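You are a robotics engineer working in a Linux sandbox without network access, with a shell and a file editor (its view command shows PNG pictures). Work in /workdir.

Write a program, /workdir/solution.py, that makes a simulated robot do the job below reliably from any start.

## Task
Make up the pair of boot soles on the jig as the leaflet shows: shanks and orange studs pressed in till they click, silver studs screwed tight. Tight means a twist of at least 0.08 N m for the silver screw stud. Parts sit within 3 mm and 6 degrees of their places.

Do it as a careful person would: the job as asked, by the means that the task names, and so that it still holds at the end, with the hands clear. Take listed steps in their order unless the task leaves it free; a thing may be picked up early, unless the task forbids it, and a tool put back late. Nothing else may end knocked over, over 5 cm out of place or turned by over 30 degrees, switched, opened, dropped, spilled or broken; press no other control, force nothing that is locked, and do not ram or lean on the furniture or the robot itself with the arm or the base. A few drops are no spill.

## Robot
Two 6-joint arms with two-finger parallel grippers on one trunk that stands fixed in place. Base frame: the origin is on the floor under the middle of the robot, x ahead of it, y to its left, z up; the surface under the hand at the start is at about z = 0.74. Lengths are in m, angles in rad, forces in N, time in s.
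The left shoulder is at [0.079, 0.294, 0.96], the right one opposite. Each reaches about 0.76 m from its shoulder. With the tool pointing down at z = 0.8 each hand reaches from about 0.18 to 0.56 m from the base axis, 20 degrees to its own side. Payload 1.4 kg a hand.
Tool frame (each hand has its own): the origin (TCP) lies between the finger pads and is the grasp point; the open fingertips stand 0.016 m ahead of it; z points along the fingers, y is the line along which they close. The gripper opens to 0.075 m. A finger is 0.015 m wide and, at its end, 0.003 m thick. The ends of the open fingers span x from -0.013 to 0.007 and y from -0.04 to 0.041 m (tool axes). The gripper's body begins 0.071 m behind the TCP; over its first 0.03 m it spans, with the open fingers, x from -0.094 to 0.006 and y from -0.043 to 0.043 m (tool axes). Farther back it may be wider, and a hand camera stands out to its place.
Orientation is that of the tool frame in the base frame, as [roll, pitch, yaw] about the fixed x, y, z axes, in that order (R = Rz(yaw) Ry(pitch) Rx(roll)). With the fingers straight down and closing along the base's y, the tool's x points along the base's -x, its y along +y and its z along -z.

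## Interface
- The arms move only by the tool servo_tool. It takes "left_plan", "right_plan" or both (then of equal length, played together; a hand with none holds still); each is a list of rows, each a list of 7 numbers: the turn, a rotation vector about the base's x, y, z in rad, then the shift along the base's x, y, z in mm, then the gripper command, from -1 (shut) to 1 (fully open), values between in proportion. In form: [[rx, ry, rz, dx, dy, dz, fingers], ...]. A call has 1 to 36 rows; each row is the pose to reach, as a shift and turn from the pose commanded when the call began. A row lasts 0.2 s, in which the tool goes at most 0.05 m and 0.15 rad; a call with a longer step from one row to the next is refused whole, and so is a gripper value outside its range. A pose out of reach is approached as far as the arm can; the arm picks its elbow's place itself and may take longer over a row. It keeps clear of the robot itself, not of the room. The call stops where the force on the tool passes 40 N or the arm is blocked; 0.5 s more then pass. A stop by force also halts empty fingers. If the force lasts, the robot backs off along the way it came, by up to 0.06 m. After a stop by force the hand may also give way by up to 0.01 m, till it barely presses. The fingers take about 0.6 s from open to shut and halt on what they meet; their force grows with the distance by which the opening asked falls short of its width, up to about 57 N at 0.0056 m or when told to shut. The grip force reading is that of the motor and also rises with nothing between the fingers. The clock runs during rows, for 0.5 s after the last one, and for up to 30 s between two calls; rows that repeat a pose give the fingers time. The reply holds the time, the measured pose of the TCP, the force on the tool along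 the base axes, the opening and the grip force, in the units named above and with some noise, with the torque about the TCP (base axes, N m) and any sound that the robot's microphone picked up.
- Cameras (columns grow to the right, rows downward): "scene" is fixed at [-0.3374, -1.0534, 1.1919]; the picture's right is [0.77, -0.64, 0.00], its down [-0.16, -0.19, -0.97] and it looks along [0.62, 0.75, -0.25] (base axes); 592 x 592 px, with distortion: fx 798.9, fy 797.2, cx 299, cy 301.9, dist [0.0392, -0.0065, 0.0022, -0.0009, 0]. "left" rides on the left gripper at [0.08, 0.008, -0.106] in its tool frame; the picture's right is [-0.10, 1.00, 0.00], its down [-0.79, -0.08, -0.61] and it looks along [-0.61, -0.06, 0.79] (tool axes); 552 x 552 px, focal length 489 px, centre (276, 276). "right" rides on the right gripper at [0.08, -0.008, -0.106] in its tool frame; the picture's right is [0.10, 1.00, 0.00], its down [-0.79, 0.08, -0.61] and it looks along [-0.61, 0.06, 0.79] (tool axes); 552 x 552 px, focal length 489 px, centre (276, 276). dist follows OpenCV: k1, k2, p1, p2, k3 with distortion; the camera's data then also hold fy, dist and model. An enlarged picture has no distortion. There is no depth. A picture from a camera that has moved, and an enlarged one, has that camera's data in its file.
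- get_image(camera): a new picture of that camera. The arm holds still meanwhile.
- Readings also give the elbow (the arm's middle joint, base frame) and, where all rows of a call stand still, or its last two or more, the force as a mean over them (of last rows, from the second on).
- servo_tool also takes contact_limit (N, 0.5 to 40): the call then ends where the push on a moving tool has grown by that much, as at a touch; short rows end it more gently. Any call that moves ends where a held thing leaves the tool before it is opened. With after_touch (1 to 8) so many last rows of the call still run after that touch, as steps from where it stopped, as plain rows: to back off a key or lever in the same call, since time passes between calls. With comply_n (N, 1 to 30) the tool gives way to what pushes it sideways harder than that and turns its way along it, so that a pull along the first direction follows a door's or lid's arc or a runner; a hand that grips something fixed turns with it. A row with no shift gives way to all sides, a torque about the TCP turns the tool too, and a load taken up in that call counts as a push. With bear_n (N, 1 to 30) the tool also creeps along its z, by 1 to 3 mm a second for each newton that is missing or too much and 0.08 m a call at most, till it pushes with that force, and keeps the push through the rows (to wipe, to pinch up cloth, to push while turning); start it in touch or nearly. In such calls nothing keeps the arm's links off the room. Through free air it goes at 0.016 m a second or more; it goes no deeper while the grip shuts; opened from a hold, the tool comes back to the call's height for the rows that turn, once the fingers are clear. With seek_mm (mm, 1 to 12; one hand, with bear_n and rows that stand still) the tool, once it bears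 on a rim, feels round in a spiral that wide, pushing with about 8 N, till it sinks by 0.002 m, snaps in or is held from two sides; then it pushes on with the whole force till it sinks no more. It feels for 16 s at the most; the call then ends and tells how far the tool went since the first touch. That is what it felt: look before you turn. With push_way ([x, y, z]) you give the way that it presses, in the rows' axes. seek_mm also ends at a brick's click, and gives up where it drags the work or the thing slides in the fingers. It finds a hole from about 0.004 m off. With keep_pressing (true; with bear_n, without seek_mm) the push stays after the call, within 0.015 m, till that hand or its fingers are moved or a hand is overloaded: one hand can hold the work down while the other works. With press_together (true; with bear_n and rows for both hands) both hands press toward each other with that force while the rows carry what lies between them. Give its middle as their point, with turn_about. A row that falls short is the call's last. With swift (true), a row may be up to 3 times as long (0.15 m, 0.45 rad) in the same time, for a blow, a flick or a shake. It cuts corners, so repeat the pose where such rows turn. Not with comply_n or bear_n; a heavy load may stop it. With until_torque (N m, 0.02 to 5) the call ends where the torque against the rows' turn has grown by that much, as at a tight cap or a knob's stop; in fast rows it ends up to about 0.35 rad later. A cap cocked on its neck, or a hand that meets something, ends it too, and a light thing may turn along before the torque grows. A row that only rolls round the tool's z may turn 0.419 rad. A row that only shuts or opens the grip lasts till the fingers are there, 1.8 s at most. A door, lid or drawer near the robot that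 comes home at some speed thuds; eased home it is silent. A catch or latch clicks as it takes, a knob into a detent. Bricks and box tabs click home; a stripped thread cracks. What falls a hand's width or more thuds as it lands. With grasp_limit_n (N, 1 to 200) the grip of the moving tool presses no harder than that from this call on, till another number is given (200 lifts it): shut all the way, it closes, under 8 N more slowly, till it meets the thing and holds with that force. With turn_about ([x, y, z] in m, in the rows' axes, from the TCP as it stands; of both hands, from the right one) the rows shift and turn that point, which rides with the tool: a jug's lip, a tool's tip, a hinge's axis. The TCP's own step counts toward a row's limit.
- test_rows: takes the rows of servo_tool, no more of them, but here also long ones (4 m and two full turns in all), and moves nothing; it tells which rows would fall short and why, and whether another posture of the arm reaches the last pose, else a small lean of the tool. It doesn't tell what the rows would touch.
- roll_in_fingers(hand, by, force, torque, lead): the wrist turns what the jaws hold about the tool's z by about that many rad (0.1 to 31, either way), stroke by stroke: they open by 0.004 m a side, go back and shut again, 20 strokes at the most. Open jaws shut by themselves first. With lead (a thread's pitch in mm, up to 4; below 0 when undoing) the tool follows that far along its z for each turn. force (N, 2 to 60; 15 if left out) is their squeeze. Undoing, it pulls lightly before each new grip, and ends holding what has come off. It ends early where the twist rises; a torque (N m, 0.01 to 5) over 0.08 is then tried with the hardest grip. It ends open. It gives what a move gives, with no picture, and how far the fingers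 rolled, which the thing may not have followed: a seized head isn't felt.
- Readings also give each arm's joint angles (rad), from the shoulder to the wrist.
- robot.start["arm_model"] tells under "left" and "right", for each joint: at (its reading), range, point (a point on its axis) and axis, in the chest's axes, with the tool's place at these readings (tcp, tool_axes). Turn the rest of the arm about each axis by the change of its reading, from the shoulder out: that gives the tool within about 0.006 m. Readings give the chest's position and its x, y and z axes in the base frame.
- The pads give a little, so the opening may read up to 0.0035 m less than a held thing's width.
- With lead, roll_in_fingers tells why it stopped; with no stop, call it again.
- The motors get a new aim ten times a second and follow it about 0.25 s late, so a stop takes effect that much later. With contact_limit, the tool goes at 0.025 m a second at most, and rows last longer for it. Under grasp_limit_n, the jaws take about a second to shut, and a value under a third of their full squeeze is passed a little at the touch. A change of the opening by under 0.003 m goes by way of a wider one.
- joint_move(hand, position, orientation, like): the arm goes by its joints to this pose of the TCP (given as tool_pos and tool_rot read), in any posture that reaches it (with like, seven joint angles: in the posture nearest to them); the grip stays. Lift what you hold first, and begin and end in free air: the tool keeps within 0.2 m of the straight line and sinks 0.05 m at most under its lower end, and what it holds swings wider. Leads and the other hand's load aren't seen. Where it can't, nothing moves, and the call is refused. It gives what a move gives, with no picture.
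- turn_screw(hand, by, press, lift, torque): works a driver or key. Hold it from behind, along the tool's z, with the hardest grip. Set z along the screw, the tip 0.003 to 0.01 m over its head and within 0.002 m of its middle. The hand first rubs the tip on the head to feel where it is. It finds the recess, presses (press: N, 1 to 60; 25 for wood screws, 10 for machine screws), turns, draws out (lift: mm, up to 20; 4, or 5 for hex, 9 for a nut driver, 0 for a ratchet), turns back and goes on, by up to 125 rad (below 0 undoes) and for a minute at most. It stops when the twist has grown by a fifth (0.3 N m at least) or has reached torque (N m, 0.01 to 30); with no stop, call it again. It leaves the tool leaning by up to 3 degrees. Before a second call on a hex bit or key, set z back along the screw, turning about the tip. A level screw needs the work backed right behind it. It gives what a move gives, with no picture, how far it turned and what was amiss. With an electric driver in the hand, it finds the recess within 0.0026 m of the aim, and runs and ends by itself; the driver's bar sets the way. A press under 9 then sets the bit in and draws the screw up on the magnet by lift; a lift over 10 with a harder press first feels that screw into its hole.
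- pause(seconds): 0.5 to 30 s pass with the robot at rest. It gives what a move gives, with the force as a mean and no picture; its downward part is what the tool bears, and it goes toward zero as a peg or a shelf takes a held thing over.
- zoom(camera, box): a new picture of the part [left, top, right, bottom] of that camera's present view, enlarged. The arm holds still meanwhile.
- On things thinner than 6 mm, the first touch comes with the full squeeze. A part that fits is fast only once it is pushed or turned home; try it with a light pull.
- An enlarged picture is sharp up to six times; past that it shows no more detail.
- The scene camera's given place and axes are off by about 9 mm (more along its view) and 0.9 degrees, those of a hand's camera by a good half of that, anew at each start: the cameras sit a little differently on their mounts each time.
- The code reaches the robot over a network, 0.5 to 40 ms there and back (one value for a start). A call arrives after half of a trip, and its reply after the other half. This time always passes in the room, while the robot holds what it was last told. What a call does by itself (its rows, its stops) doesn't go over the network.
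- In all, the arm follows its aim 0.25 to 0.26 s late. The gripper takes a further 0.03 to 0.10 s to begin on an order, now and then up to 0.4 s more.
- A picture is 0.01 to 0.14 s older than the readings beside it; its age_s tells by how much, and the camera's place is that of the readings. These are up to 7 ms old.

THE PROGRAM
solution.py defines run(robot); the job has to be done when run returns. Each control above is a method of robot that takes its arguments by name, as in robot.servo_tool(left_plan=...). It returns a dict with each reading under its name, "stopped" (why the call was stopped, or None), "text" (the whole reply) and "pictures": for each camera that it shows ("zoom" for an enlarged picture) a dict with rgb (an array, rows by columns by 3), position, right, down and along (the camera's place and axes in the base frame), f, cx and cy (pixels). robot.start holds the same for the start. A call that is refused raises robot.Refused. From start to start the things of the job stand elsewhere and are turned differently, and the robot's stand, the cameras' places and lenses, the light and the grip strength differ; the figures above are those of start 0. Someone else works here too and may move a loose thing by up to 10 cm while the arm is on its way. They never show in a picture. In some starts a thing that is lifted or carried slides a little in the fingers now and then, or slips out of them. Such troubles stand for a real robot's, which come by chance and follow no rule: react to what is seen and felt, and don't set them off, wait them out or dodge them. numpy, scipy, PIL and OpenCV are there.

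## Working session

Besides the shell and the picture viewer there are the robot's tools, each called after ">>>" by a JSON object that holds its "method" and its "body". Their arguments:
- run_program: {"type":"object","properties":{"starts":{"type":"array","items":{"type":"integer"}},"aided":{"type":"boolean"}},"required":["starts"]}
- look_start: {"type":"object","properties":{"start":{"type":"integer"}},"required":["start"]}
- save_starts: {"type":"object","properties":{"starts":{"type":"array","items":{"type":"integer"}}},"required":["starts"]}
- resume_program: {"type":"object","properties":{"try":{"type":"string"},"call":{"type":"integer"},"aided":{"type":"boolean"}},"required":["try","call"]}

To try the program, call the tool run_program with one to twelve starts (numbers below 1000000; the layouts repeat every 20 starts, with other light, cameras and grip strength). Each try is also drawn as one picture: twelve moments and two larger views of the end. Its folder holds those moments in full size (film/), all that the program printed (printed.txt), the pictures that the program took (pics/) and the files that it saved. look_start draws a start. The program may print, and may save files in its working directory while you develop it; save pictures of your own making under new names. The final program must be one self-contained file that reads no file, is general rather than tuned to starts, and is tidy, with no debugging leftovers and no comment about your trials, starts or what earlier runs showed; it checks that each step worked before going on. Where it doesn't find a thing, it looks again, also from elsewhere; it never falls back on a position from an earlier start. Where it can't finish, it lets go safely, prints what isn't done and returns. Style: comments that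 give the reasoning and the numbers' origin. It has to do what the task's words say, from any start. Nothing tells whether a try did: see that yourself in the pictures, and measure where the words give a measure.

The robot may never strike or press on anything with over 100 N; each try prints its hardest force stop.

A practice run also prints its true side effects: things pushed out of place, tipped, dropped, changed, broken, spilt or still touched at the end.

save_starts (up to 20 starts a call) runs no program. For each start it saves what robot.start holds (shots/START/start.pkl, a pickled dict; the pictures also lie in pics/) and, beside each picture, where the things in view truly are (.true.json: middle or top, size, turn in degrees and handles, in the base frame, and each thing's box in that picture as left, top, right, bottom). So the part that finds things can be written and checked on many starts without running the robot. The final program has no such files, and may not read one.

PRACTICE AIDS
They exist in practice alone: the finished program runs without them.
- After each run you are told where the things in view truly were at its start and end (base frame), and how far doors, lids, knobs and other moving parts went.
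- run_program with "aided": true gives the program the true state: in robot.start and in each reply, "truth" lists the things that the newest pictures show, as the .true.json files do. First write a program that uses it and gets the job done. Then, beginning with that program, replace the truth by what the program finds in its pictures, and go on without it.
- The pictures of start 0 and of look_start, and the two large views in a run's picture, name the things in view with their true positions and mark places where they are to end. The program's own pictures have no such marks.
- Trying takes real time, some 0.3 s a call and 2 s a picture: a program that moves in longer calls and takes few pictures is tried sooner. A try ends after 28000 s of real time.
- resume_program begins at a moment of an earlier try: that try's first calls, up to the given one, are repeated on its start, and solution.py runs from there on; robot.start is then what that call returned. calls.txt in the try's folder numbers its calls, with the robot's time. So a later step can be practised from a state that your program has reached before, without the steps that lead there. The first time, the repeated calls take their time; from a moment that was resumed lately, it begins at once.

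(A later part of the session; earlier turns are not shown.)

```bash
cd /workdir && cat src/d_joints.py src/e_arm.py src/f_work.py
```

```text
# ---------------------------------------------------------------- the arms

class Joints:
    """One arm's kinematics, from the model that the robot gives."""

    USED = [0, 1, 3, 4, 5, 6]       # the third of the seven joints is a dummy
    # Straighter than this the elbow gains under 10 mm of reach, and the robot's own solver balks.
    STRAIGHTEST = 0.6

    def __init__(self, model, chest):
        self.home = np.array(model["at"])[self.USED]
        self.low, self.high = (np.array(model["range"])[self.USED] + [0.04, -0.04]).T
        self.low[2] = self.STRAIGHTEST
        self.points = at(chest, model["point"])[self.USED]
        axes = np.array(model["axis"])[self.USED] @ chest[:3, :3].T
        self.axes = axes / norm(axes, axis=1)[:, None]
        self.tool = chest @ pose(model["tcp"], squared(np.array(model["tool_axes"]).T))

    def forward(self, q):
        """The tool's pose, and how it shifts and turns with each joint."""
        T, axes, points = np.eye(4), [], []
        for axis, point, angle in zip(self.axes, self.points, q - self.home):
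            axes.append(T[:3, :3] @ axis)
            points.append(at(T, point))
            T = T @ about(point, axis * angle)
        T = T @ self.tool
        return T, np.vstack([np.cross(axes, T[:3, 3] - points).T, np.transpose(axes)])

    def place(self, q):
        return self.forward(q)[0]

    def solve(self, T, q, limits=True):
        """Joint angles for a pose, starting from q. Out of reach, the lean gives way before the place."""
        weight = np.array([1, 1, 1, 0.1, 0.1, 0.1])
        low, high = (self.low, self.high) if limits else (-np.inf, np.inf)
        for _ in range(40):
            now, J = self.forward(q)
            e, J = weight * gap(now, T), weight[:, None] * J
            step = np.linalg.solve(J.T @ J + 1e-6 * np.eye(6), J.T @ e)
            free = ~((q <= low) & (step < 0) | (q >= high) & (step > 0))
            step = np.linalg.solve((J * free).T @ (J * free) + 1e-6 * np.eye(6), (J * free).T @ e)
            q = np.clip(q + step * min(1, 0.3 / max(abs(step).max(), 1e-9)), low, high)
            if abs(step).max() < 1e-4:
                break
        return q


def camera_pose(picture):
    return pose(picture["position"], squared(np.array([picture[k] for k in ("right", "down", "along")]).T))


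class Arm:
    """One arm with its camera. `read` is the tool's pose as the motors tell it, T as it truly is."""

    # What the readings do not show, and how large it may be: an offset in each joint, the droop
    # of the three pitch joints at full reach, and a lean of the whole arm.
    ERROR_SPREAD = np.array([1.5, 1.5, 1.5, 2, 2.5, 2.5, 1, 1, 1, 1, 1.5]) * DEG
    # The first joint has some 3 mm of play and the others stick. Coming down at this slant, always
    # outward and round the same way, leaves every joint in the same state at each arrival.
    SLANT = 0.3
    TRAVEL_Z = TABLE_Z + 0.085      # of the TCP: fingers and load clear the pins by 25 mm or more

    def __init__(self, robot, side):
        start = robot.start
        self.robot, self.side, self.sign = robot, side, SIDES[side]
        chest = pose(start["chest position"], squared(np.transpose(start["chest axes"])))
        self.joints = Joints(start["arm_model"][side], chest)
        self.errors = np.zeros(len(self.ERROR_SPREAD))
        self.note(start)
        self.sent, self.grip = self.read, 1.0
        self.mount = inv(self.read) @ camera_pose(start["pictures"][side])

    def note(self, reply):
        self.reply = reply
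        self.opening = reply[self.side + "_grip_width"]
        self.read = pose(reply[self.side + "_tool_pos"],
                         Rotation.from_euler("xyz", reply[self.side + "_tool_rot"]).as_matrix())
        self.q = self.joints.solve(self.read, np.array(reply[self.side + "_joint angles"])[Joints.USED], False)

    @property
    def T(self):
        return self.truly(self.q, self.errors)

    def truly(self, q, errors):
        lever = -self.joints.forward(q)[1][2, 1:4] / 0.4
        T = self.joints.place(q + errors[:6] + np.r_[0, errors[6:9] * lever, 0, 0])
        return about(self.joints.points[0], [*errors[9:], 0]) @ T

    def angles(self, T):
        """The joint readings at which the tool truly has this pose, or comes nearest to it."""
        q = self.joints.solve(T, self.joints.home)
        for _ in range(2):
            q = self.joints.solve(nudged(T, gap(self.truly(q, self.errors), self.joints.place(q))), q)
        return q

    def aim(self, T):
        return self.joints.place(self.angles(T))

    def bearing(self, point):
        """The heading from the shoulder to a point."""
        x, y, _ = point - self.joints.points[0]
        return np.arctan2(y, x)

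    def over(self, T, height):
        """The pose on the slanted way down to T."""
        way = rot(UP * self.bearing(T[:3, 3])) @ [-self.SLANT, self.sign * self.SLANT, 1]
        return pose(way * height) @ T

    def send(self, poses, **options):
        """Plays commanded poses, one a row, and returns why the call stopped early, if it did."""
        for first in range(0, len(poses), 36):
            part = poses[first:first + 36]
            steps = [gap(self.sent, T) for T in part]
            rows = [[float(x) for x in (*s[3:], *s[:3] / MM, self.grip)] for s in steps]
            self.note(self.robot.servo_tool(**{self.side + "_plan": rows}, **options))
            self.sent = part[-1]
            if self.reply["stopped"]:
                self.sent = self.read
                return self.reply["stopped"]

    def line(self, start, end, pace):
        """Commanded poses along a straight line, all within reach."""
        way = gap(start, end)
        n = int(max(norm(way[:3]) / pace, norm(way[3:]) / 0.125)) + 1
        poses, q = [], self.q
        for t in np.arange(1, n) / n:
            q = self.joints.solve(nudged(start, way * t), q)
            poses.append(self.joints.place(q))
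        return poses + [end]

    def go(self, T):
        """Up, across and down the slant to T, to within the few millimetres that the arm trails."""
        def high(T):
            return raised(T, max(0, self.TRAVEL_Z - T[2, 3]))
        lead = self.over(T, 25 * MM)
        stops = [(lead, 20 * MM), (T, 7 * MM)]
        if norm(gap(self.T, lead)[:2]) > 20 * MM:
            stops = [(high(self.T), 20 * MM), (high(lead), 40 * MM)] + stops
        poses = [self.sent]
        for stop, pace in stops:
            poses += self.line(poses[-1], self.aim(stop), pace)
        stopped = self.send(poses[1:] + poses[-1:] * 2)
        if stopped:
            raise Trouble(f"the {self.side} arm was stopped on its way: {stopped}")

    def step(self, way, pace=3 * MM, **options):
        """Moves on by this shift and turn. The command keeps the lead that it has over the tool."""
        end = self.joints.place(self.joints.solve(nudged(self.sent, way), self.q))
        return self.send(self.line(self.sent, end, pace) + [end] * 2, **options)

    def settle(self, T, within=1 * MM, tries=4):
        """Steps until the readings say that the tool is at T."""
        for _ in range(tries):
            way = gap(self.T, T)
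            if norm(way[:3]) < within:
                break
            self.step(way)

    def lift(self, height):
        """Straight up; the arm trails a rising command by up to 8 mm more than a sinking one."""
        return self.step(np.r_[UP * (height + 8 * MM), 0, 0, 0], 8 * MM)

    def open(self, width, **options):
        self.grip = float(np.clip(2 * width / FULL_OPENING - 1, -1, 1))
        self.send([self.sent] * 4, **options)

    def look(self):
        picture = self.robot.get_image(camera=self.side)["pictures"][self.side]
        view = View(picture, self.T @ self.mount)
        hide_gripper(view, self.T, self.opening)
        return view

    def find_mount(self, view):
        """The camera's pose on the gripper, from the outline of the fingers in its picture."""
        bare, marks = View(view.picture, self.mount), finger_marks(self.opening)
        # The camera may sit 15 mm and a degree off its drawn place.
        fit = Fit(bare, lambda *_: [marks], np.eye(4), slack(6, 8, 0.35, 0.35), self.mount[:3, 3], search=48)
        return inv(fit.T) @ self.mount if fit.share > 0.7 else None

    def calibrate(self, sightings):
        """Finds the arm's errors from sightings (thing, its z, joint readings, its pose in the camera's
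        frame): a thing lies level, and in one place from wherever it is seen."""
        n, things = len(self.errors), sorted({s[0] for s in sightings})
        spread = np.array([0.8 * MM, 0.8 * MM, 0.4 * MM, 0.2 * DEG, 0.2 * DEG, 0.2 * DEG])
        first = {k: self.truly(q, self.errors) @ self.mount @ seen for k, _, q, seen in sightings}

        def misses(x):
            places = dict(zip(things, x[n:].reshape(-1, 3)))
            return np.concatenate([x[:n] / self.ERROR_SPREAD] + [
                gap(flat(*places[k][:2], z, places[k][2]), self.truly(q, x[:n]) @ self.mount @ seen) / spread
                for k, z, q, seen in sightings])
        x = np.concatenate([self.errors] + [[*first[k][:2, 3], yaw_of(first[k])] for k in things])
        x = least_squares(misses, x, loss="soft_l1", f_scale=3, xtol=1e-4, ftol=1e-4).x
        self.errors = x[:n]


# ---------------------------------------------------------------- the work

CORNER = np.array([7, 0, 16]) * MM      # the fingertips' lowest point when the tool leans forward
MIDDLE = np.array([50, 0, 0]) * MM      # of a sole, and of the jig, in their own frames
BENCH = ((0.25, 0.8), (-0.65, 0.65))    # the part of the bench that the arms can reach


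def good(fit, count=100, share=0.7):
    return fit.count >= count and fit.share >= share


class Worker:
    """One arm, which makes up the sole on its side, and what it has found out."""

    def __init__(self, robot, side):
        self.arm, self.side, self.sign = Arm(robot, side), side, SIDES[side]
        self.marks = sole_marks(side)
        self.jig = self.sole = None

    def park(self):
        self.arm.go(hand_pose(np.array([0.3, self.sign * 0.36, TABLE_Z + 0.22]), 0, 0))

    def search(self, what, spot, sideways):
        """Looks down at the bench from one place after another, until spot(view) finds the thing."""
        for x, tilt in ((0.41, 0), (0.33, -5), (0.5, 12)):
            for y in sideways:
                self.arm.go(hand_pose(np.array([x, self.sign * y, TABLE_Z + 0.17]), 0, tilt * DEG))
                view = self.arm.look()
                found = spot(view)
                if found is not None:
                    return found
        raise Trouble(f"the {self.side} hand did not find {what}")

    def spot_jig(self, view):
        marks = [print_marks(side) for side in SIDES]
        fits = [Fit(view, lambda *_: marks, T, slack(15, 12, 4, 4), MIDDLE, 28) for T in find_jig(view, BENCH)]
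        fit = max(fits, key=lambda f: f.count)
        return fit if good(fit, 200) else None

    def spot_sole(self, view):
        _, T = find_shape(view, view.channel("blue") > 0.35, sole_outline(self.side), BOARD_Z + SOLE_THICK,
                          BENCH, np.arange(-90, 90, 4) * DEG)
        fit = Fit(view, self.marks, T, slack(15, 12, 4, 4), MIDDLE, 28)
        return fit if good(fit, 300) else None

    def survey(self):
        """Finds the jig and the sole, and from several views of them the errors of camera and arm."""
        arm, sightings, mounts = self.arm, [], []

        def keep(thing, z, fit):
            sightings.append((thing, z, arm.q, inv(fit.view.camera) @ fit.T @ pose(MIDDLE)))
            mounts.append(arm.find_mount(fit.view))

        def place(thing):
            _, _, q, seen = [s for s in sightings if s[0] == thing][0]
            return arm.truly(q, arm.errors) @ arm.mount @ seen @ pose(-MIDDLE)

        def look_round(thing, z, marks, views):
            for point, heading, tilt in views:
                T = place(thing)
                arm.go(hand_pose(at(T, np.array(point) * MM), yaw_of(T) + heading * DEG, tilt * DEG))
                fit = Fit(arm.look(), marks, T, slack(8, 8, 2, 2), MIDDLE, 40)
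                if good(fit):
                    keep(thing, z, fit)

        s, prints = self.sign, [print_marks(side) for side in SIDES]
        keep("jig", JIG_Z, self.search("the jig", self.spot_jig, (0.04, 0.14, -0.04)))
        look_round("jig", JIG_Z, lambda *_: prints, [((0, s * 50, 100), -s * 85, 15), ((100, s * 50, 75), -s * 25, 43)])
        keep("sole", BOARD_Z + SOLE_THICK, self.search("its sole", self.spot_sole, (0.4, 0.3, 0.5)))
        look_round("sole", BOARD_Z + SOLE_THICK, self.marks, [((40, 0, 50), 0, 42)])
        mounts = [m for m in mounts if m is not None]
        if len(sightings) < 4 or not mounts:
            raise Trouble(f"the {self.side} camera did not see enough to calibrate its arm")
        arm.mount = nudged(arm.mount, np.median([gap(arm.mount, m) for m in mounts], axis=0))
        arm.calibrate(sightings)
        self.jig, self.sole = place("jig"), place("sole")

    # ---- soles

    def sole_grip(self, sole):
        """At the waist, whose sides are parallel but run 3 degrees askew; leaning so as to reach the jig."""
        point = at(sole, on_sole(self.side, (34, -3.8)) - UP * (SOLE_THICK - 1.5 * MM))
        return hand_pose(point, yaw_of(sole) + self.sign * 3 * DEG, 28 * DEG, held=CORNER)

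    def take_sole(self):
        arm = self.arm
        arm.open(FULL_OPENING)
        arm.go(arm.over(self.sole_grip(self.sole), 18 * MM))
        fit = Fit(arm.look(), self.marks, self.sole, slack(4, 2, 1, 2), MIDDLE, 20)
        if not good(fit):
            raise Trouble("sole moved")
        grip = self.sole_grip(fit.T)
        arm.settle(arm.over(grip, 5 * MM), tries=1)
        arm.settle(grip, tries=3)
        held = inv(arm.T) @ fit.T
        arm.open(0)
        arm.lift(25 * MM)
        fit = Fit(arm.look(), self.marks, arm.T @ held, slack(3, 2, 3, 4), MIDDLE, 24)
        return inv(arm.T) @ fit.T

    def see_sole_over_jig(self, held, others):
        arm = self.arm
        view = arm.look()
        sole = Fit(view, self.marks, arm.T @ held, slack(3, 2, 3, 3), MIDDLE, 20)
        for T in (sole.T, raised(sole.T, -SOLE_THICK)):
            view.hide(T, sole_outline(self.side), convex=False)
        for side in others:
            for z in (0, -SOLE_THICK):
                view.hide(raised(self.jig @ sole_seat(side), z), sole_outline(side), convex=False, margin=6)
        prints = [print_marks(side) for side in SIDES]
        jig = Fit(view, lambda *_: prints, self.jig, slack(2, 1, 0.5, 0.5), MIDDLE, 10)
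        return inv(arm.T) @ sole.T, jig.T

    def seat_sole(self, held, others):
        arm = self.arm
        jig = self.jig

        def tool(height):
            return raised(jig @ sole_seat(self.side), height) @ inv(held)
        arm.go(arm.over(tool(HEEL_PIN), 14 * MM))
        held, jig = self.see_sole_over_jig(held, others)
        arm.step(gap(arm.T, arm.over(tool(HEEL_PIN), 3 * MM)))
        held, jig = self.see_sole_over_jig(held, others)
        arm.step(gap(arm.T, tool(TOE_PIN + 4 * MM)), 2 * MM)
        held, jig = self.see_sole_over_jig(held, others)
        arm.step(gap(arm.T, tool(-1 * MM)), 2 * MM)
        held, jig = self.see_sole_over_jig(held, others)
        arm.open(62 * MM)
        arm.lift(30 * MM)
        self.sole = Fit(arm.look(), self.marks, jig @ sole_seat(self.side), slack(3, 2, 2, 2), MIDDLE, 20).T
```

```bash
cd /workdir && cat build.sh sl.sh dev/harness.py dev/lib.py dev/e6.py dev/e7.py dev/e9.py mont.py
```

```text
#!/bin/bash
# usage: build.sh [suffix files]
cd /workdir; cat src/[a-y]_*.py "$@" > solution.py; python3 -m py_compile solution.py; wc -l solution.py
#!/bin/bash
# show the dev log of the newest (or given) run
R=$(ls -d /workdir/runs/${1}* | tail -1); date; echo $R; sed "s/'\(left\|right\)_mean force': \[[^]]*\],\? \?//g; s/{}//; s/<<module>//; s/array//g" $R/dev.txt | cut -c1-${2:-260}

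# ======================= development harness =======================
import pickle as _pk, os as _os, time as _tm, sys as _sys, traceback as _tb
np.set_printoptions(precision=1,suppress=True,linewidth=220,formatter={'float':lambda x:'%.1f'%x})
_F=open('dev.txt','w',buffering=1)
def LOG(*a): print(*a,file=_F)
def mmdeg(g): return np.r_[g[:3]*1e3,g[3:]/DEG]
class Rob:
    def __init__(s,r,n=0): s.r=r;s.n=n;s.pics=0;s.start=r.start;s.Refused=r.Refused;s.truth=r.start.get('truth')
    def __getattr__(s,k):
        f=getattr(s.r,k)
        def g(**kw):
            s.n+=1;t0=_tm.time();out=f(**kw)
            if 'truth' in out: s.truth=out['truth']
            if 'pictures' in out and out['pictures']: s.pics+=1
            fr=_sys._getframe(1);st=[]
            while fr and len(st)<4: st.append(fr.f_code.co_name);fr=fr.f_back
            h='left' if 'left_plan' in kw or kw.get('hand')=='left' or kw.get('camera')=='left' else 'right'
            opt={a:b for a,b in kw.items() if not a.endswith('_plan')}
            if k in('get_image','zoom'): LOG(f'#{s.n} pic {s.pics} {h}',st[1:3]);return out
            known=('_tool_','_ft_','_grip','_joint a','_elbow','chest','truth','text','pictures','time_s','stopped','joints allow')
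            extra={a:b for a,b in out.items() if not any(x in a for x in known)}
            rows=kw.get(h+'_plan')
            LOG(f'#{s.n} t={out.get("time_s")} {k if k!="servo_tool" else ""} {h}',"<".join(st[1:]),opt or '',(len(rows),np.array(rows[-1][3:6])) if rows else '','->',np.array(out[h+'_tool_pos'])*1e3,'F',out[h+'_ft_force'],'M',out[h+'_ft_torque'],'w',out[h+'_grip_width'],out[h+'_gripper_force'],out['stopped'] or '',extra or '','%.1fs'%(_tm.time()-t0))
            odd=[l for l in out['text'].split('\n') if not any(l.startswith(p) for p in('left_','right_','time_s','chest','left joints','right joints','truth'))]
            if odd: LOG('   TEXT',odd)
            return out
        return g
ROB=None
_fit0=Fit.__init__;_ov={}
def _fit(self,view,marks,guess,*a,**k):
    _fit0(self,view,marks,guess,*a,**k)
    who=_sys._getframe(1).f_code.co_name
    if who=='find_mount': LOG('   mount',round(self.share,2),mmdeg(self.x));return
    LOG('   fit',who,'share %.2f n %d'%(self.share,self.count),'x',mmdeg(self.x),'doubt',mmdeg(self.doubt),'T',self.T[:3,3]*1e3,rotvec(self.T[:3,:3])/DEG)
    if _ov.get('n')!=ROB.pics: _ov.update(n=ROB.pics,A=cv2.resize(view.rgb,None,fx=2,fy=2,interpolation=cv2.INTER_CUBIC))
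    A=_ov['A']
    for m,P,uv,n in self.laid():
        off,ok=m.trace(view,uv,n,2)
        for u,o,kk in zip(uv,off,ok): cv2.circle(A,(int(u[0]*2),int(u[1]*2)),0,(0,255,0) if kk and abs(o)<1.2 else (255,0,255),2)
    cv2.imwrite('o%03d.jpg'%ROB.pics,A[...,::-1],[1,85])
Fit.__init__=_fit
_look0=Arm.look
def _look(self,*a,**k):
    v=_look0(self,*a,**k)
    _pk.dump(dict(pic=v.picture,camera=v.camera,T=self.T,q=self.q,opening=self.opening,side=self.side,truth=ROB.truth),open('v%03d.pkl'%ROB.pics,'wb'))
    return v
Arm.look=_look
def checkpoint(name,state):
    class P(_pk.Pickler):
        def persistent_id(s,o): return 'rob' if o is ROB else None
    st={k:(type(w).__name__,{a:b for a,b in vars(w).items() if a not in('arm','marks')},{a:b for a,b in vars(w.arm).items() if a not in('joints','reply')},vars(w.arm.joints)) for k,w in state.items()}
    P(open(f'ck_{name}.pkl','wb')).dump(st);LOG('CHECKPOINT',name,ROB.n)
def restore(path):
    class U(_pk.Unpickler):
        def persistent_load(s,i): return ROB
    out={}
    for k,(c,w,a,j) in U(open(path,'rb')).load().items():
        W=Worker.__new__(Worker);W.__dict__.update(w);W.marks=sole_marks(W.side)
        W.arm=Arm.__new__(Arm);W.arm.__dict__.update(a);W.arm.joints=Joints.__new__(Joints);W.arm.joints.__dict__.update(j);out[k]=W
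    return out
import glob,pickle,sys,json
sys.path.append('/workdir')
for _f in sorted(glob.glob('/workdir/src/[a-y]_*.py')): exec(compile(open(_f).read(),_f,'exec'))
from show import show
np.set_printoptions(precision=3,suppress=True,linewidth=200)
def log(n): return pickle.load(open(glob.glob(f'/workdir/runs/{n}*/log.pkl')[0],'rb'))
def shot(s): return pickle.load(open(f'/workdir/shots/{s}/start.pkl','rb'))
def camT(p):
    u,_,vt=np.linalg.svd(np.array([p['right'],p['down'],p['along']]).T);return pose(p['position'],u@vt)
def rd(r,h): return pose(r[h+'_tool_pos'],Rotation.from_euler('xyz',r[h+'_tool_rot']).as_matrix())
def overlay(fit,A=None):
    v=fit.view
    if A is None: A=v.rgb.copy();A[v.hidden>0]=A[v.hidden>0]*0.7+np.array([0,40,0])
    for m,P,uv,n in fit.laid():
        off,ok=m.trace(v,uv,n,2)
        for u,o,k in zip(uv,off,ok): cv2.circle(A,(int(u[0]),int(u[1])),0,(0,255,0) if k and abs(o)<1.2 else (255,0,255),2)
    return A
def run(robot):
    global ROB
    ROB=Rob(robot)
    W={s:Worker(ROB,s) for s in SIDES}
    W['left'].park()
    done=[]
    for s in('right','left'):
        w=W[s];w.survey();LOG('errors',w.arm.errors/DEG,'mount',w.arm.mount[:3,3]*1e3,'jig',w.jig[:3,3]*1e3,rotvec(w.jig[:3,:3])/DEG,'sole',w.sole[:3,3]*1e3,rotvec(w.sole[:3,:3])/DEG)
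        checkpoint('survey_'+s,W)
        held=w.take_sole();w.seat_sole(held,done);done.append(s);w.park()
        checkpoint('sole_'+s,W)
def zoomat(side,box): ROB.zoom(camera=side,box=[int(b) for b in box])
def run(robot):
    global ROB
    ROB=Rob(robot,33)
    W=restore('/workdir/runs/011_start0/ck_sole_right.pkl');w=W['right'];arm=w.arm;L=W['left'].arm
    arm.open(0.075)
    arm.go(hand_pose(np.array([0.44,-0.31,0.89]),0,0));v=arm.look()
    mk=lambda v,T:[rim(v,T,ORANGE_STUD,'orange',0.12)]
    S=[Fit(v,mk,T,slack(3,0.3,0.01,0.01),search=6).T for T in find_bodies(v,v.channel('orange')>0.55,ORANGE_STUD,BOARD_Z)]
    S.sort(key=lambda T:T[0,3]-T[1,3]*0.1);stud=S[0]
    grip=lambda T:hand_pose(T[:3,3]+UP*1.5*MM,arm.bearing(T[:3,3]),45*DEG,held=CORNER)
    arm.open(0.034)
    arm.go(arm.over(grip(stud),16*MM));v=arm.look();stud=Fit(v,mk,stud,slack(1.2,1,0.3,0.01),search=16).T
    zoomat('right',[200,130,350,280])
    arm.step(gap(arm.T,arm.over(grip(stud),4*MM)));v=arm.look();stud=Fit(v,mk,stud,slack(1.2,1,0.3,0.01),search=16).T
    LOG('miss',mmdeg(gap(arm.T,grip(stud))))
    arm.settle(grip(stud),tries=2);LOG('miss',mmdeg(gap(arm.T,grip(stud))))
    zoomat('right',[200,130,350,280])
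    held=inv(arm.T)@stud
    arm.open(0)
    zoomat('right',[200,130,350,280])
    arm.lift(25*MM);v=arm.look()
    zoomat('right',[200,130,350,280])
    f=Fit(v,mk,arm.T@held,slack(1.5,1.5,3,0.01),search=16);held=inv(arm.T)@f.T;LOG('held',held[:3,3]*1e3)
    hole=lambda sole:at(sole,on_sole('right',ORANGE_HOLES[1]))
    def tool(sole,h):
        T=grip(pose(hole(sole)));axis=(T@held)[:3,2]
        T=pose(R=rot(np.cross(axis,sole[:3,2])))@T
        return pose(hole(sole)+UP*h-(T@held)[:3,3])@T
    L.open(0.075);L.go(hand_pose(np.array([0.60,0.10,0.815]),-70*DEG,38*DEG))
    arm.go(arm.over(tool(w.sole,7*MM),12*MM));v=arm.look()
    f=Fit(v,w.marks,w.sole,slack(2,2,1,1),MIDDLE,16);sole=f.T
    L.look()
    arm.step(gap(arm.T,arm.over(tool(sole,7*MM),2*MM)));v=arm.look()
    f=Fit(v,w.marks,sole,slack(2,2,1,1),MIDDLE,16);sole=f.T;LOG('miss',mmdeg(gap(arm.T,tool(sole,7*MM))))
    zoomat('right',[200,130,350,280]);L.look()
    w.held=held;w.sole=sole
    checkpoint('stud',W)
def zoomat(side,box): ROB.zoom(camera=side,box=[int(b) for b in box])
def run(robot):
    global ROB
    ROB=Rob(robot,59)
    W=restore('/workdir/runs/012_start0/ck_stud.pkl');w=W['right'];arm=w.arm;L=W['left'].arm
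    held=w.held;sole=w.sole;D=[]
    hole=at(sole,on_sole('right',ORANGE_HOLES[1]));out=rot(UP*arm.bearing(hole))@[1,0,0]
    def where():
        S=arm.T@held;qc=arm.joints.solve(arm.sent,arm.q,False);r=arm.reply
        LOG('   stud',(S[:3,3]-hole)*1e3,'lean',rotvec(S[:3,:3]@(T0@held)[:3,:3].T)/DEG)
        if 'right_mean force' in r:
            tau=arm.joints.forward(arm.q)[1].T@np.r_[r['right_mean force'],r['right_ft_torque']]
            LOG('   lag',(qc-arm.q)*1e3,'tau*10',tau*10,r['right_mean force']);D.append((qc,arm.q,tau,r))
    arm.reply={};T0=arm.T;where()
    arm.step(np.r_[hole+UP*5*MM-out*5*MM-(arm.T@held)[:3,3],0,0,0]);where()
    zoomat('right',[200,90,350,240])
    arm.step(np.r_[-UP*6*MM+out*2*MM,0,0,0],1*MM);where()
    zoomat('right',[200,90,350,240])
    if (arm.T@held)[2,3]-hole[2]>4.5*MM:
        arm.step(np.r_[out*3*MM,0,0,0],1*MM);where()
        zoomat('right',[200,90,350,240])
    K=np.array([150,150,150,40,20,20.]);base=arm.joints.solve(arm.sent,arm.q,False)
    if (arm.T@held)[2,3]-hole[2]<4.5*MM:
      for F in(4,8,12,16,20,25,30):
        T,J=arm.joints.forward(arm.q);f=np.array([0,0,-F]);arm_=T[:3,:3]@held[:3,3]
        C=arm.joints.place(base+J.T@np.r_[f,np.cross(arm_,f)]/K)
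        arm.send(arm.line(arm.sent,C,6*MM)+[C]*3);where()
        zoomat('right',[200,90,350,240])
        if 'click' in arm.reply['text'] or arm.reply['stopped']: break
    C=arm.joints.place(base);arm.send(arm.line(arm.sent,C,15*MM)+[C]*3);where()
    L.look()
    arm.open(0.03);where()
    arm.lift(0.02);where()
    zoomat('right',[200,50,350,200]);L.look()
    _pk.dump(D,open('d.pkl','wb'))
import sys
from PIL import Image, ImageDraw
def mont(files,out,cols=3,W=552):
    rows=(len(files)+cols-1)//cols
    im=Image.new('RGB',(cols*W,rows*W))
    for i,f in enumerate(files):
        a=Image.open(f).convert('RGB').resize((W,W),Image.LANCZOS)
        ImageDraw.Draw(a).text((3,3),f.split('/')[-1][:-4],fill=(0,255,0))
        im.paste(a,((i%cols)*W,(i//cols)*W))
    im.save(out)
if __name__=='__main__':
    mont(sys.argv[3:],'/tmp/v.png',int(sys.argv[1]),int(sys.argv[2]))
```

```bash
cd /workdir && ./sl.sh 011 230 | head -120; ./sl.sh 014 230
```

```text
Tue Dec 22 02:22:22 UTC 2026
/workdir/runs/011_start0
#1 t=4.0  left go<park<run  (17, ([-43.8, 163.2, -17.7])) -> [298.1 363.2 961.0] F [0.3, 0.7, 0.4] M [0.05, 0.06, -0.02] w 0.0749 0.1   3.6s
#2 t=7.6  right go<search<survey  (15, ([96.2, 73.8, -47.9])) -> [409.8 -40.3 912.3] F [0.5, 1.1, 0.5] M [0.01, 0.04, 0.03] w 0.0749 0.0   3.0s
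#3 pic 1 right ['_look', 'search']
   fit spot_jig share 0.99 n 300 x [-16.8 0.4 11.9 0.5 -1.1 -1.6] doubt [0.2 0.1 0.2 0.2 0.1 0.0] T [505.2 23.3 762.4] [0.5 -1.1 0.4]
   fit spot_jig share 0.99 n 300 x [-4.8 -0.4 11.9 0.5 -1.1 0.4] doubt [0.2 0.1 0.2 0.2 0.1 0.0] T [505.2 23.3 762.4] [0.5 -1.1 0.4]
   fit spot_jig share 0.99 n 300 x [-4.7 -0.8 11.9 0.5 -1.0 2.4] doubt [0.2 0.1 0.2 0.2 0.1 0.0] T [505.2 23.3 762.4] [0.5 -1.1 0.4]
   mount 0.99 [5.7 2.5 -8.2 -0.2 0.1 0.3]
#4 t=15.0  right go<look_round<survey  (31, ([93.4, 12.2, -47.6])) -> [504.9 -28.6 863.9] F [-1.4, -1.8, -0.8] M [-0.02, -0.03, 0.05] w 0.0749 0.3   6.1s
#5 pic 2 right ['_look', 'look_round']
   fit look_round share 0.99 n 217 x [4.0 -10.5 -1.5 0.0 -0.0 -0.0] doubt [0.1 0.2 0.3 0.1 0.1 0.1] T [509.4 12.8 760.9] [0.5 -1.1 0.4]
   mount 0.98 [5.8 2.4 -8.1 -0.2 0.1 0.3]
#6 t=21.0  right go<look_round<survey  (26, ([100.8, 1.0, -23.0])) -> [602.4 -28.5 840.8] F [-2.4, -1.7, 0.3] M [0.01, 0.03, 0.0] w 0.0749 0.1   4.6s
#7 pic 3 right ['_look', 'look_round']
   fit look_round share 0.98 n 141 x [-2.5 -5.5 -6.2 -0.1 -0.2 -0.4] doubt [0.4 0.2 0.3 0.1 0.1 0.1] T [502.9 18.2 755.9] [0.4 -1.3 -0.0]
   mount 0.98 [5.8 2.4 -8.1 -0.2 0.0 0.3]
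#8 t=27.1  right go<search<survey  (27, ([-194.1, -373.3, 70.7])) -> [409.9 -400.5 913.0] F [0.3, 0.2, 0.7] M [0.04, 0.02, 0.03] w 0.0749 0.0   4.8s
#9 pic 4 right ['_look', 'search']
   fit spot_sole share 1.00 n 547 x [-8.7 2.2 10.0 -1.0 -0.4 -0.0] doubt [0.2 0.1 0.4 0.2 0.1 0.0] T [491.1 -442.7 771.1] [-1.0 -0.5 6.0]
   mount 0.97 [5.8 2.5 -8.1 -0.2 0.0 0.3]
#10 t=32.3  right go<look_round<survey  (20, ([120.4, -37.6, -88.1])) -> [529.6 -438.3 824.6] F [-0.4, -0.1, 1.0] M [0.0, 0.02, -0.01] w 0.0749 0.0   4.0s
#11 pic 5 right ['_look', 'look_round']
   fit look_round share 0.96 n 357 x [-3.4 -0.2 -6.1 -0.1 -0.5 -0.2] doubt [0.2 0.1 0.2 0.1 0.1 0.1] T [487.8 -443.1 764.6] [-1.1 -1.0 5.7]
   mount 0.99 [5.8 2.5 -8.1 -0.2 0.0 0.3]
errors [0.0 0.6 0.4 0.8 -0.8 0.5 0.1 -0.5 1.2 -0.1 -0.7] mount [74.1 -9.7 -96.9] jig [503.9 19.0 750.9] [-0.0 -0.1 0.1] sole [491.9 -439.5 761.9] [-0.1 0.0 5.7]
CHECKPOINT survey_right 11
#12 t=34.2  right open<take_sole<run  (4, ([0.0, 0.0, 0.0])) -> [529.7 -438.2 824.6] F [-1.0, -0.1, 0.3] M [0.0, 0.05, 0.03] w 0.0749 0.1   1.4s
#13 t=37.6  right go<take_sole<run  (14, ([-8.2, -10.5, -30.3])) -> [519.7 -448.0 793.2] F [-1.3, 0.4, 0.7] M [0.02, -0.01, 0.05] w 0.0749 0.1   2.7s
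#14 pic 6 right ['_look', 'take_sole']
   fit take_sole share 0.96 n 400 x [0.5 0.6 -0.8 0.1 -0.2 0.1] doubt [0.2 0.0 0.1 0.1 0.0 0.0] T [492.3 -438.9 760.9] [-0.0 -0.2 5.8]
#15 t=40.1  right step<settle<take_sole  (9, ([7.9, 3.1, -15.9])) -> [528.8 -444.6 777.1] F [-1.3, 0.1, 0.1] M [0.0, 0.05, 0.06] w 0.0749 0.1   2.2s
#16 t=41.5  right step<settle<take_sole  (4, ([0.8, 0.8, -4.7])) -> [528.6 -444.3 772.1] F [-1.8, 1.0, 0.8] M [0.01, 0.05, -0.01] w 0.0749 0.0   3.1s
#17 t=42.6  right step<settle<take_sole  (3, ([1.0, 0.5, 0.3])) -> [531.3 -444.8 772.9] F [-0.9, 0.2, 0.5] M [-0.03, 0.01, 0.0] w 0.0749 0.1   2.1s
#18 t=43.8  right step<settle<take_sole  (3, ([-1.7, 1.0, -0.5])) -> [531.1 -444.5 772.2] F [-0.1, 0.2, 1.8] M [0.09, 0.0, 0.02] w 0.0749 0.0   4.1s
#19 t=45.3  right open<take_sole<run  (4, ([0.0, 0.0, 0.0])) -> [530.5 -443.5 772.0] F [0.2, -0.4, 2.3] M [-0.01, 0.02, 0.04] w 0.0508 56.4   8.7s
#20 t=47.7  right step<lift<take_sole  (9, ([-0.0, 0.0, 33.0])) -> [522.3 -441.0 790.9] F [0.1, -0.8, -1.7] M [-0.06, 0.0, -0.01] w 0.0508 56.4   6.9s
#21 pic 7 right ['_look', 'take_sole']
   fit take_sole share 0.97 n 317 x [2.2 -1.9 0.2 -0.3 -0.1 -1.5] doubt [0.1 0.0 0.1 0.1 0.0 0.0] T [485.6 -435.7 781.3] [0.8 1.9 4.4]
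#22 t=53.6  right go<seat_sole<run  (26, ([9.4, 400.0, 7.3])) -> [532.0 -47.1 805.1] F [-2.4, -1.5, -1.8] M [0.0, 0.05, 0.06] w 0.0508 56.4   8.5s
#23 pic 8 right ['_look', 'see_sole_over_jig']
   fit see_sole_over_jig share 0.99 n 330 x [0.6 0.0 -0.2 0.0 -0.0 0.0] doubt [0.1 0.0 0.1 0.1 0.0 0.0] T [495.2 -45.4 793.1] [-0.7 1.4 0.5]
   fit see_sole_over_jig share 0.97 n 34 x [1.1 -0.3 0.4 0.0 -0.2 -0.1] doubt [1.4 0.7 0.7 0.4 0.3 0.4] T [505.0 18.8 751.2] [-0.0 -0.2 0.1]
#24 t=55.9  right step<seat_sole<run  (8, ([9.2, 8.6, -5.0])) -> [543.6 -36.8 799.0] F [0.1, 0.5, -1.6] M [0.01, 0.05, 0.01] w 0.0508 56.9   3.1s
#25 pic 9 right ['_look', 'see_sole_over_jig']
   fit see_sole_over_jig share 0.98 n 327 x [0.0 -0.0 -0.0 0.0 0.0 0.0] doubt [0.1 0.0 0.1 0.1 0.0 0.0] T [507.1 -34.8 785.9] [0.3 -0.3 -0.0]
   fit see_sole_over_jig share 0.89 n 32 x [1.3 0.1 0.6 0.0 -0.1 -0.1] doubt [1.4 0.7 0.7 0.3 0.3 0.4] T [505.2 19.2 751.4] [0.0 -0.2 0.1]
#26 t=58.7  right step<seat_sole<run  (10, ([-1.9, 0.1, -9.5])) -> [541.7 -36.6 790.2] F [1.0, 0.1, -1.3] M [-0.03, 0.12, 0.02] w 0.0508 57.2   3.5s
#27 pic 10 right ['_look', 'see_sole_over_jig']
   fit see_sole_over_jig share 0.98 n 328 x [0.0 0.0 -0.0 -0.0 0.0 0.0] doubt [0.1 0.0 0.1 0.1 0.0 0.0] T [505.2 -34.8 777.1] [0.0 -0.1 0.1]
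   fit see_sole_over_jig share 0.90 n 27 x [1.1 0.2 0.6 0.0 -0.1 -0.0] doubt [1.5 0.8 0.7 0.3 0.3 0.4] T [505.0 19.3 751.4] [-0.0 -0.2 0.1]
#28 t=62.6  right step<seat_sole<run  (16, ([-0.1, 0.1, -17.7])) -> [541.7 -36.7 774.5] F [0.0, -0.7, -0.6] M [0.02, 0.07, 0.03] w 0.0508 57.1   5.5s
#29 pic 11 right ['_look', 'see_sole_over_jig']
   fit see_sole_over_jig share 0.93 n 311 x [-0.0 0.0 0.0 -0.0 0.0 0.0] doubt [0.1 0.0 0.1 0.1 0.0 0.0] T [505.2 -35.1 761.4] [-0.1 -0.2 0.1]
   fit see_sole_over_jig share 1.00 n 19 x [0.4 0.2 0.3 -0.0 -0.1 0.0] doubt [1.8 1.3 0.7 0.4 0.3 0.5] T [504.3 19.2 751.1] [-0.0 -0.2 0.2]
#30 t=64.3  right open<seat_sole<run  (4, ([0.0, 0.0, 0.0])) -> [542.5 -35.5 775.6] F [-4.5, -3.8, 0.1] M [0.03, 0.02, 0.06] w 0.0616 0.1   1.7s
#31 t=66.8  right step<lift<seat_sole  (10, ([-0.0, -0.0, 38.0])) -> [545.3 -34.5 809.1] F [1.3, 0.1, -1.3] M [0.02, -0.02, 0.04] w 0.0616 0.0   2.8s
#32 pic 12 right ['_look', 'seat_sole']
   fit seat_sole share 0.92 n 361 x [0.2 -0.2 0.3 -0.1 -0.1 -0.1] doubt [0.2 0.0 0.1 0.1 0.1 0.0] T [504.6 -34.9 760.4] [-0.1 -0.2 0.1]
#33 t=73.0  right go<park<run  (27, ([-243.3, -329.6, 142.7])) -> [303.1 -363.2 959.5] F [-0.6, -0.5, 0.2] M [0.01, 0.02, -0.01] w 0.0616 0.2   5.4s
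CHECKPOINT sole_right 33
#34 t=78.2  left go<search<survey  (23, ([110.0, -320.0, -50.0])) -> [408.4 39.8 913.0] F [-2.2, 0.8, -0.8] M [0.0, 0.04, -0.01] w 0.0749 0.0   5.7s
#35 pic 13 left ['_look', 'search']
   fit spot_jig share 0.89 n 315 x [1.5 0.4 -0.6 -5.5 1.8 -0.0] doubt [0.2 0.1 0.3 0.2 0.1 0.1] T [497.5 10.6 752.4] [-5.5 1.6 4.0]
   fit spot_jig share 0.89 n 315 x [3.5 2.1 -0.6 -5.5 1.7 2.0] doubt [0.2 0.1 0.3 0.2 0.1 0.1] T [497.5 10.6 752.4] [-5.5 1.6 4.0]
   fit spot_jig share 0.89 n 317 x [-0.5 -1.2 -0.7 -5.4 1.9 -2.0] doubt [0.2 0.1 0.3 0.2 0.1 0.1] T [497.5 10.6 752.4] [-5.5 1.6 4.0]
   mount 0.98 [5.4 0.3 0.2 0.2 0.4 -0.1]
#36 t=85.5  left go<look_round<survey  (30, ([86.4, 30.0, -62.4])) -> [496.9 71.8 851.6] F [-0.6, -0.2, -0.4] M [0.01, -0.02, -0.03] w 0.0749 0.1   6.6s
#37 pic 14 left ['_look', 'look_round']
   fit look_round share 0.69 n 149 x [8.3 4.5 0.6 -1.6 0.8 -0.4] doubt [0.2 0.3 0.4 0.2 0.3 0.2] T [505.5 16.1 753.0] [-7.1 2.3 3.5]
#38 t=91.4  left go<look_round<survey  (26, ([99.1, 4.3, -27.9])) -> [593.8 75.9 820.0] F [-1.2, 1.3, 0.2] M [0.02, 0.06, -0.01] w 0.0749 0.0   5.1s
#39 pic 15 left ['_look', 'look_round']
   fit look_round share 0.75 n 115 x [4.1 -4.7 2.2 -2.4 -2.0 -1.1] doubt [0.5 0.4 0.4 0.1 0.2 0.2] T [502.0 7.1 753.1] [-7.9 -0.6 3.0]
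   mount 0.96 [5.5 0.3 0.2 0.2 0.4 -0.1]
#40 t=97.1  left go<search<survey  (25, ([-185.5, 325.7, 90.3])) -> [409.2 400.7 911.5] F [0.3, -0.2, 1.4] M [-0.05, 0.03, 0.01] w 0.0749 0.0   5.0s
#41 pic 16 left ['_look', 'search']
   fit spot_sole share 0.98 n 532 x [1.2 0.0 0.3 -2.1 0.2 0.2] doubt [0.3 0.1 0.4 0.2 0.1 0.0] T [513.2 365.9 762.0] [-2.1 0.2 2.2]
   mount 0.98 [5.5 0.2 0.2 0.2 0.4 -0.1]
#42 t=102.4  left go<look_round<survey  (20, ([143.3, -30.7, -97.7])) -> [550.7 369.1 812.5] F [-1.1, -0.4, 0.9] M [0.01, 0.02, -0.07] w 0.0749 0.0   4.5s
#43 pic 17 left ['_look', 'look_round']
   fit look_round share 0.98 n 378 x [1.8 -7.1 -5.4 -1.7 -0.3 -2.5] doubt [0.2 0.0 0.1 0.1 0.1 0.0] T [515.2 360.9 756.5] [-3.8 -0.2 -0.3]
   mount 0.96 [5.5 0.2 0.2 0.1 0.4 -0.2]
errors [0.2 2.8 2.0 0.4 2.5 -3.2 -0.9 0.4 1.5 0.5 -3.6] mount [74.4 7.1 -107.0] jig [500.9 32.7 751.2] [-0.4 -0.0 0.5] sole [500.6 368.6 762.9] [-0.2 1.2 -1.3]
CHECKPOINT survey_left 43
#44 t=104.3  left open<take_sole<run  (4, ([0.0, 0.0, 0.0])) -> [550.8 369.0 812.5] F [-1.3, 0.3, 0.0] M [-0.02, 0.01, -0.02] w 0.0749 0.1   1.5s
#45 t=107.2  left go<take_sole<run  (12, ([-11.0, 2.1, -25.1])) -> [539.6 373.4 787.6] F [-1.7, -0.6, 0.2] M [0.04, 0.01, -0.03] w 0.0749 0.0   2.6s
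#46 pic 18 left ['_look', 'take_sole']
   fit take_sole share 0.96 n 398 x [2.0 0.4 1.6 0.1 -0.2 0.1] doubt [0.2 0.0 0.1 0.1 0.0 0.0] T [502.6 368.9 764.3] [-0.1 1.0 -1.2]
#47 t=109.8  left step<settle<take_sole  (9, ([9.2, -4.8, -12.3])) -> [549.6 367.7 775.7] F [-1.3, -0.3, 1.2] M [0.01, 0.02, -0.03] w 0.0749 0.1   2.3s
#48 t=111.3  left step<settle<take_sole  (5, ([0.5, -0.7, -5.9])) -> [552.7 366.7 771.8] F [-0.9, 0.0, -0.1] M [-0.01, 0.0, -0.04] w 0.0749 0.1   2.1s
#49 t=112.7  left step<settle<take_sole  (4, ([-2.6, 0.2, -2.1])) -> [551.9 366.7 770.1] F [0.1, -0.1, 1.2] M [0.0, 0.02, -0.02] w 0.0749 0.0   3.6s
#50 t=113.8  left step<settle<take_sole  (3, ([-1.8, 0.2, -0.4])) -> [551.0 366.9 770.4] F [-0.9, 0.1, 1.4] M [-0.03, 0.02, -0.02] w 0.0749 0.2   5.0s
#51 t=115.3  left open<take_sole<run  (4, ([0.0, 0.0, 0.0])) -> [551.0 366.9 770.4] F [0.6, 0.3, 1.2] M [-0.06, 0.0, 0.07] w 0.0509 56.6   5.2s
#52 t=117.7  left step<lift<take_sole  (9, ([-0.0, -0.0, 33.0])) -> [538.4 364.4 785.0] F [0.3, 0.4, -2.7] M [-0.02, 0.03, -0.01] w 0.0509 56.6   5.1s
#53 pic 19 left ['_look', 'take_sole']
   fit take_sole share 0.99 n 321 x [1.2 1.0 0.9 0.1 -0.3 1.5] doubt [0.1 0.0 0.1 0.1 0.0 0.0] T [490.7 366.1 781.0] [-0.4 3.7 0.1]
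#54 t=122.8  left go<seat_sole<run  (22, ([-7.7, -287.6, 8.2])) -> [531.4 83.4 801.6] F [-1.4, 0.7, -1.6] M [0.03, 0.08, -0.03] w 0.0509 56.7   6.9s
#55 pic 20 left ['_look', 'see_sole_over_jig']
   fit see_sole_over_jig share 0.98 n 315 x [0.1 -0.0 -0.1 0.0 -0.0 0.0] doubt [0.1 0.0 0.1 0.1 0.0 0.0] T [489.5 97.3 793.4] [0.0 2.0 0.4]
   fit see_sole_over_jig share 1.00 n 9 x [-0.9 -2.0 -0.1 -0.0 0.0 -0.1] doubt [1.6 0.8 0.9 0.5 0.5 0.5] T [500.0 30.8 751.1] [-0.4 -0.0 0.4]
#56 t=125.1  left step<seat_sole<run  (8, ([9.3, -11.2, -5.6])) -> [542.6 71.4 795.4] F [-1.2, 1.0, -1.2] M [-0.02, 0.09, 0.01] w 0.0509 56.0   3.1s
#57 pic 21 left ['_look', 'see_sole_over_jig']
   fit see_sole_over_jig share 0.98 n 315 x [0.0 -0.0 -0.0 0.0 0.0 0.0] doubt [0.1 0.0 0.1 0.1 0.0 0.0] T [501.5 85.7 785.9] [-0.4 -0.4 0.3]
   fit see_sole_over_jig share 0.00 n 0 x [0.0 0.0 0.0 0.0 0.0 0.0] doubt [2.0 2.0 1.0 0.5 0.5 0.5] T [500.9 32.7 751.2] [-0.4 -0.0 0.5]
#58 t=127.8  left step<seat_sole<run  (10, ([-1.0, 1.2, -10.3])) -> [543.7 71.3 794.4] F [-0.2, -0.1, 1.1] M [0.01, 0.14, -0.05] w 0.0509 56.5   4.4s
#59 pic 22 left ['_look', 'see_sole_over_jig']
   fit see_sole_over_jig share 0.98 n 321 x [0.1 0.0 -0.1 -0.0 0.9 -0.0] doubt [0.1 0.0 0.1 0.1 0.0 0.0] T [502.7 85.5 785.4] [-0.6 0.1 0.5]
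   fit see_sole_over_jig share 0.00 n 0 x [0.0 0.0 0.0 0.0 0.0 0.0] doubt [2.0 2.0 1.0 0.5 0.5 0.5] T [500.9 32.7 751.2] [-0.4 -0.0 0.5]
#60 t=132.9  left step<seat_sole<run  (22, ([-2.3, 1.2, -26.5])) -> [551.2 68.1 787.4] F [-1.9, 1.4, 6.9] M [0.04, 0.24, 0.02] w 0.0511 56.1   9.1s
#61 pic 23 left ['_look', 'see_sole_over_jig']
   fit see_sole_over_jig share 0.84 n 320 x [0.3 -0.1 -0.7 -0.1 8.4 -0.4] doubt [0.1 0.1 0.1 0.1 0.0 0.0] T [511.2 82.9 783.7] [-1.7 6.2 -0.2]
   fit see_sole_over_jig share 1.00 n 3 x [0.5 -1.4 0.1 0.0 -0.0 -0.1] doubt [1.9 0.8 1.0 0.5 0.5 0.5] T [501.3 31.4 751.3] [-0.4 -0.1 0.4]
#62 t=134.6  left open<seat_sole<run  (4, ([0.0, 0.0, 0.0])) -> [550.8 68.3 781.3] F [-0.6, 0.1, 2.8] M [0.02, 0.04, -0.01] w 0.062 0.1   2.0s
#63 t=137.1  left step<lift<seat_sole  (10, ([-0.0, 0.0, 38.0])) -> [543.6 71.2 795.8] F [0.4, 0.4, -0.3] M [-0.03, -0.07, 0.01] w 0.062 0.1   2.9s
#64 pic 24 left ['_look', 'seat_sole']
   fit seat_sole share 0.12 n 47 x [2.0 1.8 3.9 2.1 -1.8 0.5] doubt [1.0 0.2 0.6 0.4 0.2 0.1] T [503.0 86.9 762.2] [1.7 -1.9 0.9]
#65 t=143.3  left go<park<run  (27, ([-230.9, 284.5, 157.9])) -> [313.7 355.0 962.6] F [-0.5, 1.3, 0.7] M [0.02, 0.03, -0.02] w 0.062 0.1   5.6s
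CHECKPOINT sole_left 65
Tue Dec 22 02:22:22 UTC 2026
/workdir/runs/014_start0
   stud [1.1 -0.8 9.5] lean [0.0 0.0 0.0]
#60 t=104.6  right step<run  (5, ([-5.7, -1.2, -4.5])) -> [651.3 -53.3 789.7] F [0.8, 0.1, 0.4] M [-0.02, 0.07, 0.02] w 0.0135 57.3   2.1s
   stud [-0.9 -0.6 4.7] lean [0.4 -0.3 -0.2]
   lag [2.4 -7.4 18.4 -4.5 1.3 2.8] tau*10 [-1.5 -4.0 -8.8 -5.5 0.1 -0.2] [3.38, 1.13, -0.22]
#61 pic 1 right ['run', '<module>']
#62 t=107.0  right step<run  (9, ([1.8, 0.8, -6.0])) -> [651.5 -53.2 787.3] F [-0.7, -0.9, 0.7] M [0.0, 0.06, -0.05] w 0.0135 56.7   3.5s
   stud [-0.6 -0.5 2.3] lean [0.5 -0.5 -0.1]
   lag [2.8 9.5 -2.9 3.9 3.2 4.2] tau*10 [-3.8 -1.5 2.9 2.7 1.2 0.2] [-1.57, -1.22, 0.86]
#63 pic 2 right ['run', '<module>']
#64 t=109.0  right run<_run_code  (7, ([-8.8, -3.6, -16.8])) -> [651.2 -53.8 784.0] F [-0.5, -0.1, 1.7] M [-0.01, -0.01, 0.04] w 0.0135 56.8   3.2s
   stud [-0.9 -1.1 -1.0] lean [0.4 -0.5 -0.3]
   lag [2.6 21.5 2.6 30.2 -1.2 3.2] tau*10 [-2.6 -13.0 -7.3 -2.7 0.6 -0.6] [-0.24, -0.61, 2.22]
#65 pic 3 right ['run', '<module>']
#66 t=111.0  right run<_run_code  (7, ([-9.2, -3.8, -16.4])) -> [650.9 -53.5 782.1] F [0.8, -1.0, 5.5] M [-0.05, 0.19, 0.06] w 0.0134 57.0  {'heard': 'snap'} 4.4s
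   TEXT ['heard: snap']
   stud [-1.2 -0.9 -2.9] lean [0.4 -0.5 -0.4]
   lag [1.5 34.9 11.5 51.8 -4.4 1.6] tau*10 [-3.2 -30.8 -18.9 -6.9 0.5 -0.5] [0.49, -0.44, 5.2]
#67 pic 4 right ['run', '<module>']
#68 t=113.0  right run<_run_code  (7, ([-9.7, -4.0, -15.9])) -> [650.5 -53.3 781.1] F [-3.4, -1.2, 6.8] M [0.06, 0.04, 0.06] w 0.0134 56.8   4.9s
   stud [-1.7 -0.7 -3.9] lean [0.3 -0.2 -0.4]
   lag [1.2 48.1 29.1 58.8 -4.2 1.2] tau*10 [-2.6 -36.8 -13.8 -2.5 0.3 -0.1] [-4.25, -2.31, 7.35]
#69 pic 5 right ['run', '<module>']
#70 t=115.0  right run<_run_code  (7, ([-10.0, -4.1, -15.4])) -> [650.2 -53.5 780.3] F [-1.2, -1.2, 9.2] M [0.01, 0.16, 0.04] w 0.0134 56.9   4.7s
   stud [-1.9 -0.9 -4.7] lean [0.4 -0.4 -0.3]
   lag [1.6 66.4 29.7 87.1 -3.8 2.2] tau*10 [-5.5 -55.6 -30.1 -10.4 1.1 -0.2] [-1.52, -1.63, 9.79]
#71 pic 6 right ['run', '<module>']
#72 t=117.0  right run<_run_code  (7, ([-10.6, -4.4, -15.0])) -> [649.7 -53.5 779.6] F [-3.3, -2.4, 10.7] M [0.02, 0.08, 0.06] w 0.0134 56.7   4.5s
   stud [-2.5 -0.8 -5.4] lean [0.5 -0.3 -0.3]
   lag [1.9 83.1 37.8 105.4 -1.9 2.1] tau*10 [-3.0 -59.1 -26.5 -7.3 0.6 -0.4] [-4.63, -2.55, 11.18]
#73 pic 7 right ['run', '<module>']
#74 t=119.0  right run<_run_code  (7, ([-13.6, -5.7, -17.9])) -> [649.6 -53.1 778.1] F [-3.6, -1.2, 14.8] M [0.02, 0.14, 0.06] w 0.0134 57.0   4.1s
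   stud [-2.6 -0.5 -6.9] lean [0.4 -0.1 -0.4]
   lag [0.5 99.1 56.1 122.5 -6.1 0.2] tau*10 [-0.6 -79.2 -42.0 -14.5 -0.1 -0.1] [-3.15, -1.52, 14.01]
#75 pic 8 right ['run', '<module>']
#76 t=121.5  right run<_run_code  (7, ([-14.2, -5.8, -17.2])) -> [652.7 -53.3 784.1] F [-0.4, -0.7, 0.0] M [-0.01, 0.03, -0.01] w 0.0134 57.1 stopped in row 7 (right hand): the arm was blocked; the commanded pose is now the measur
   TEXT ['stops so far: 1', 'stopped in row 7 (right hand): the arm was blocked; the commanded pose is now the measured one']
   stud [0.9 -0.5 -0.9] lean [0.7 -1.2 -0.5]
   lag [-0.0 0.0 -0.0 0.0 -0.0 0.0] tau*10 [-0.7 -97.4 -50.2 -17.5 0.9 -0.2] [-5.07, -2.21, 17.27]
#77 pic 9 right ['run', '<module>']
#78 t=123.0  right run<_run_code  (4, ([-3.2, 0.8, -2.2])) -> [651.5 -52.8 784.0] F [6.0, 1.4, -1.0] M [0.0, 0.13, 0.08] w 0.0134 57.2  {'stops so far': 1} 3.3s
   TEXT ['stops so far: 1']
   stud [-0.5 -0.1 -1.0] lean [0.5 -0.8 -0.5]
   lag [0.5 4.1 -10.1 21.3 -4.4 -0.3] tau*10 [-0.7 0.8 5.0 4.1 -0.5 -0.3] [-1.87, -1.04, 0.66]
#79 pic 10 left ['_look', 'run']
#80 t=125.0  right open<run  (4, ([0.0, 0.0, 0.0])) -> [652.2 -53.8 783.8] F [1.6, 0.0, -1.0] M [0.01, 0.0, 0.01] w 0.0303 0.0  {'stops so far': 1} 2.4s
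   TEXT ['stops so far: 1']
   stud [0.2 -1.1 -1.2] lean [0.5 -0.8 -0.6]
   lag [2.4 2.6 -7.8 20.6 -4.6 -0.4] tau*10 [-0.5 -0.2 -4.0 -2.9 -0.1 -0.0] [1.94, 0.71, -0.56]
#81 t=126.8  right step<lift<run  (6, ([-0.0, -0.0, 28.0])) -> [645.3 -55.1 796.4] F [-0.4, -1.1, 0.2] M [0.01, -0.04, 0.04] w 0.0303 0.0  {'stops so far': 1} 2.1s
   TEXT ['stops so far: 1']
   stud [-7.4 -2.6 11.4] lean [-0.2 1.1 -0.3]
   lag [0.8 -14.7 -15.2 9.3 -1.0 1.5] tau*10 [-1.1 8.7 5.4 2.0 0.1 -0.4] [0.03, -0.25, -1.46]
#82 pic 11 right ['run', '<module>']
#83 pic 12 left ['_look', 'run']
```

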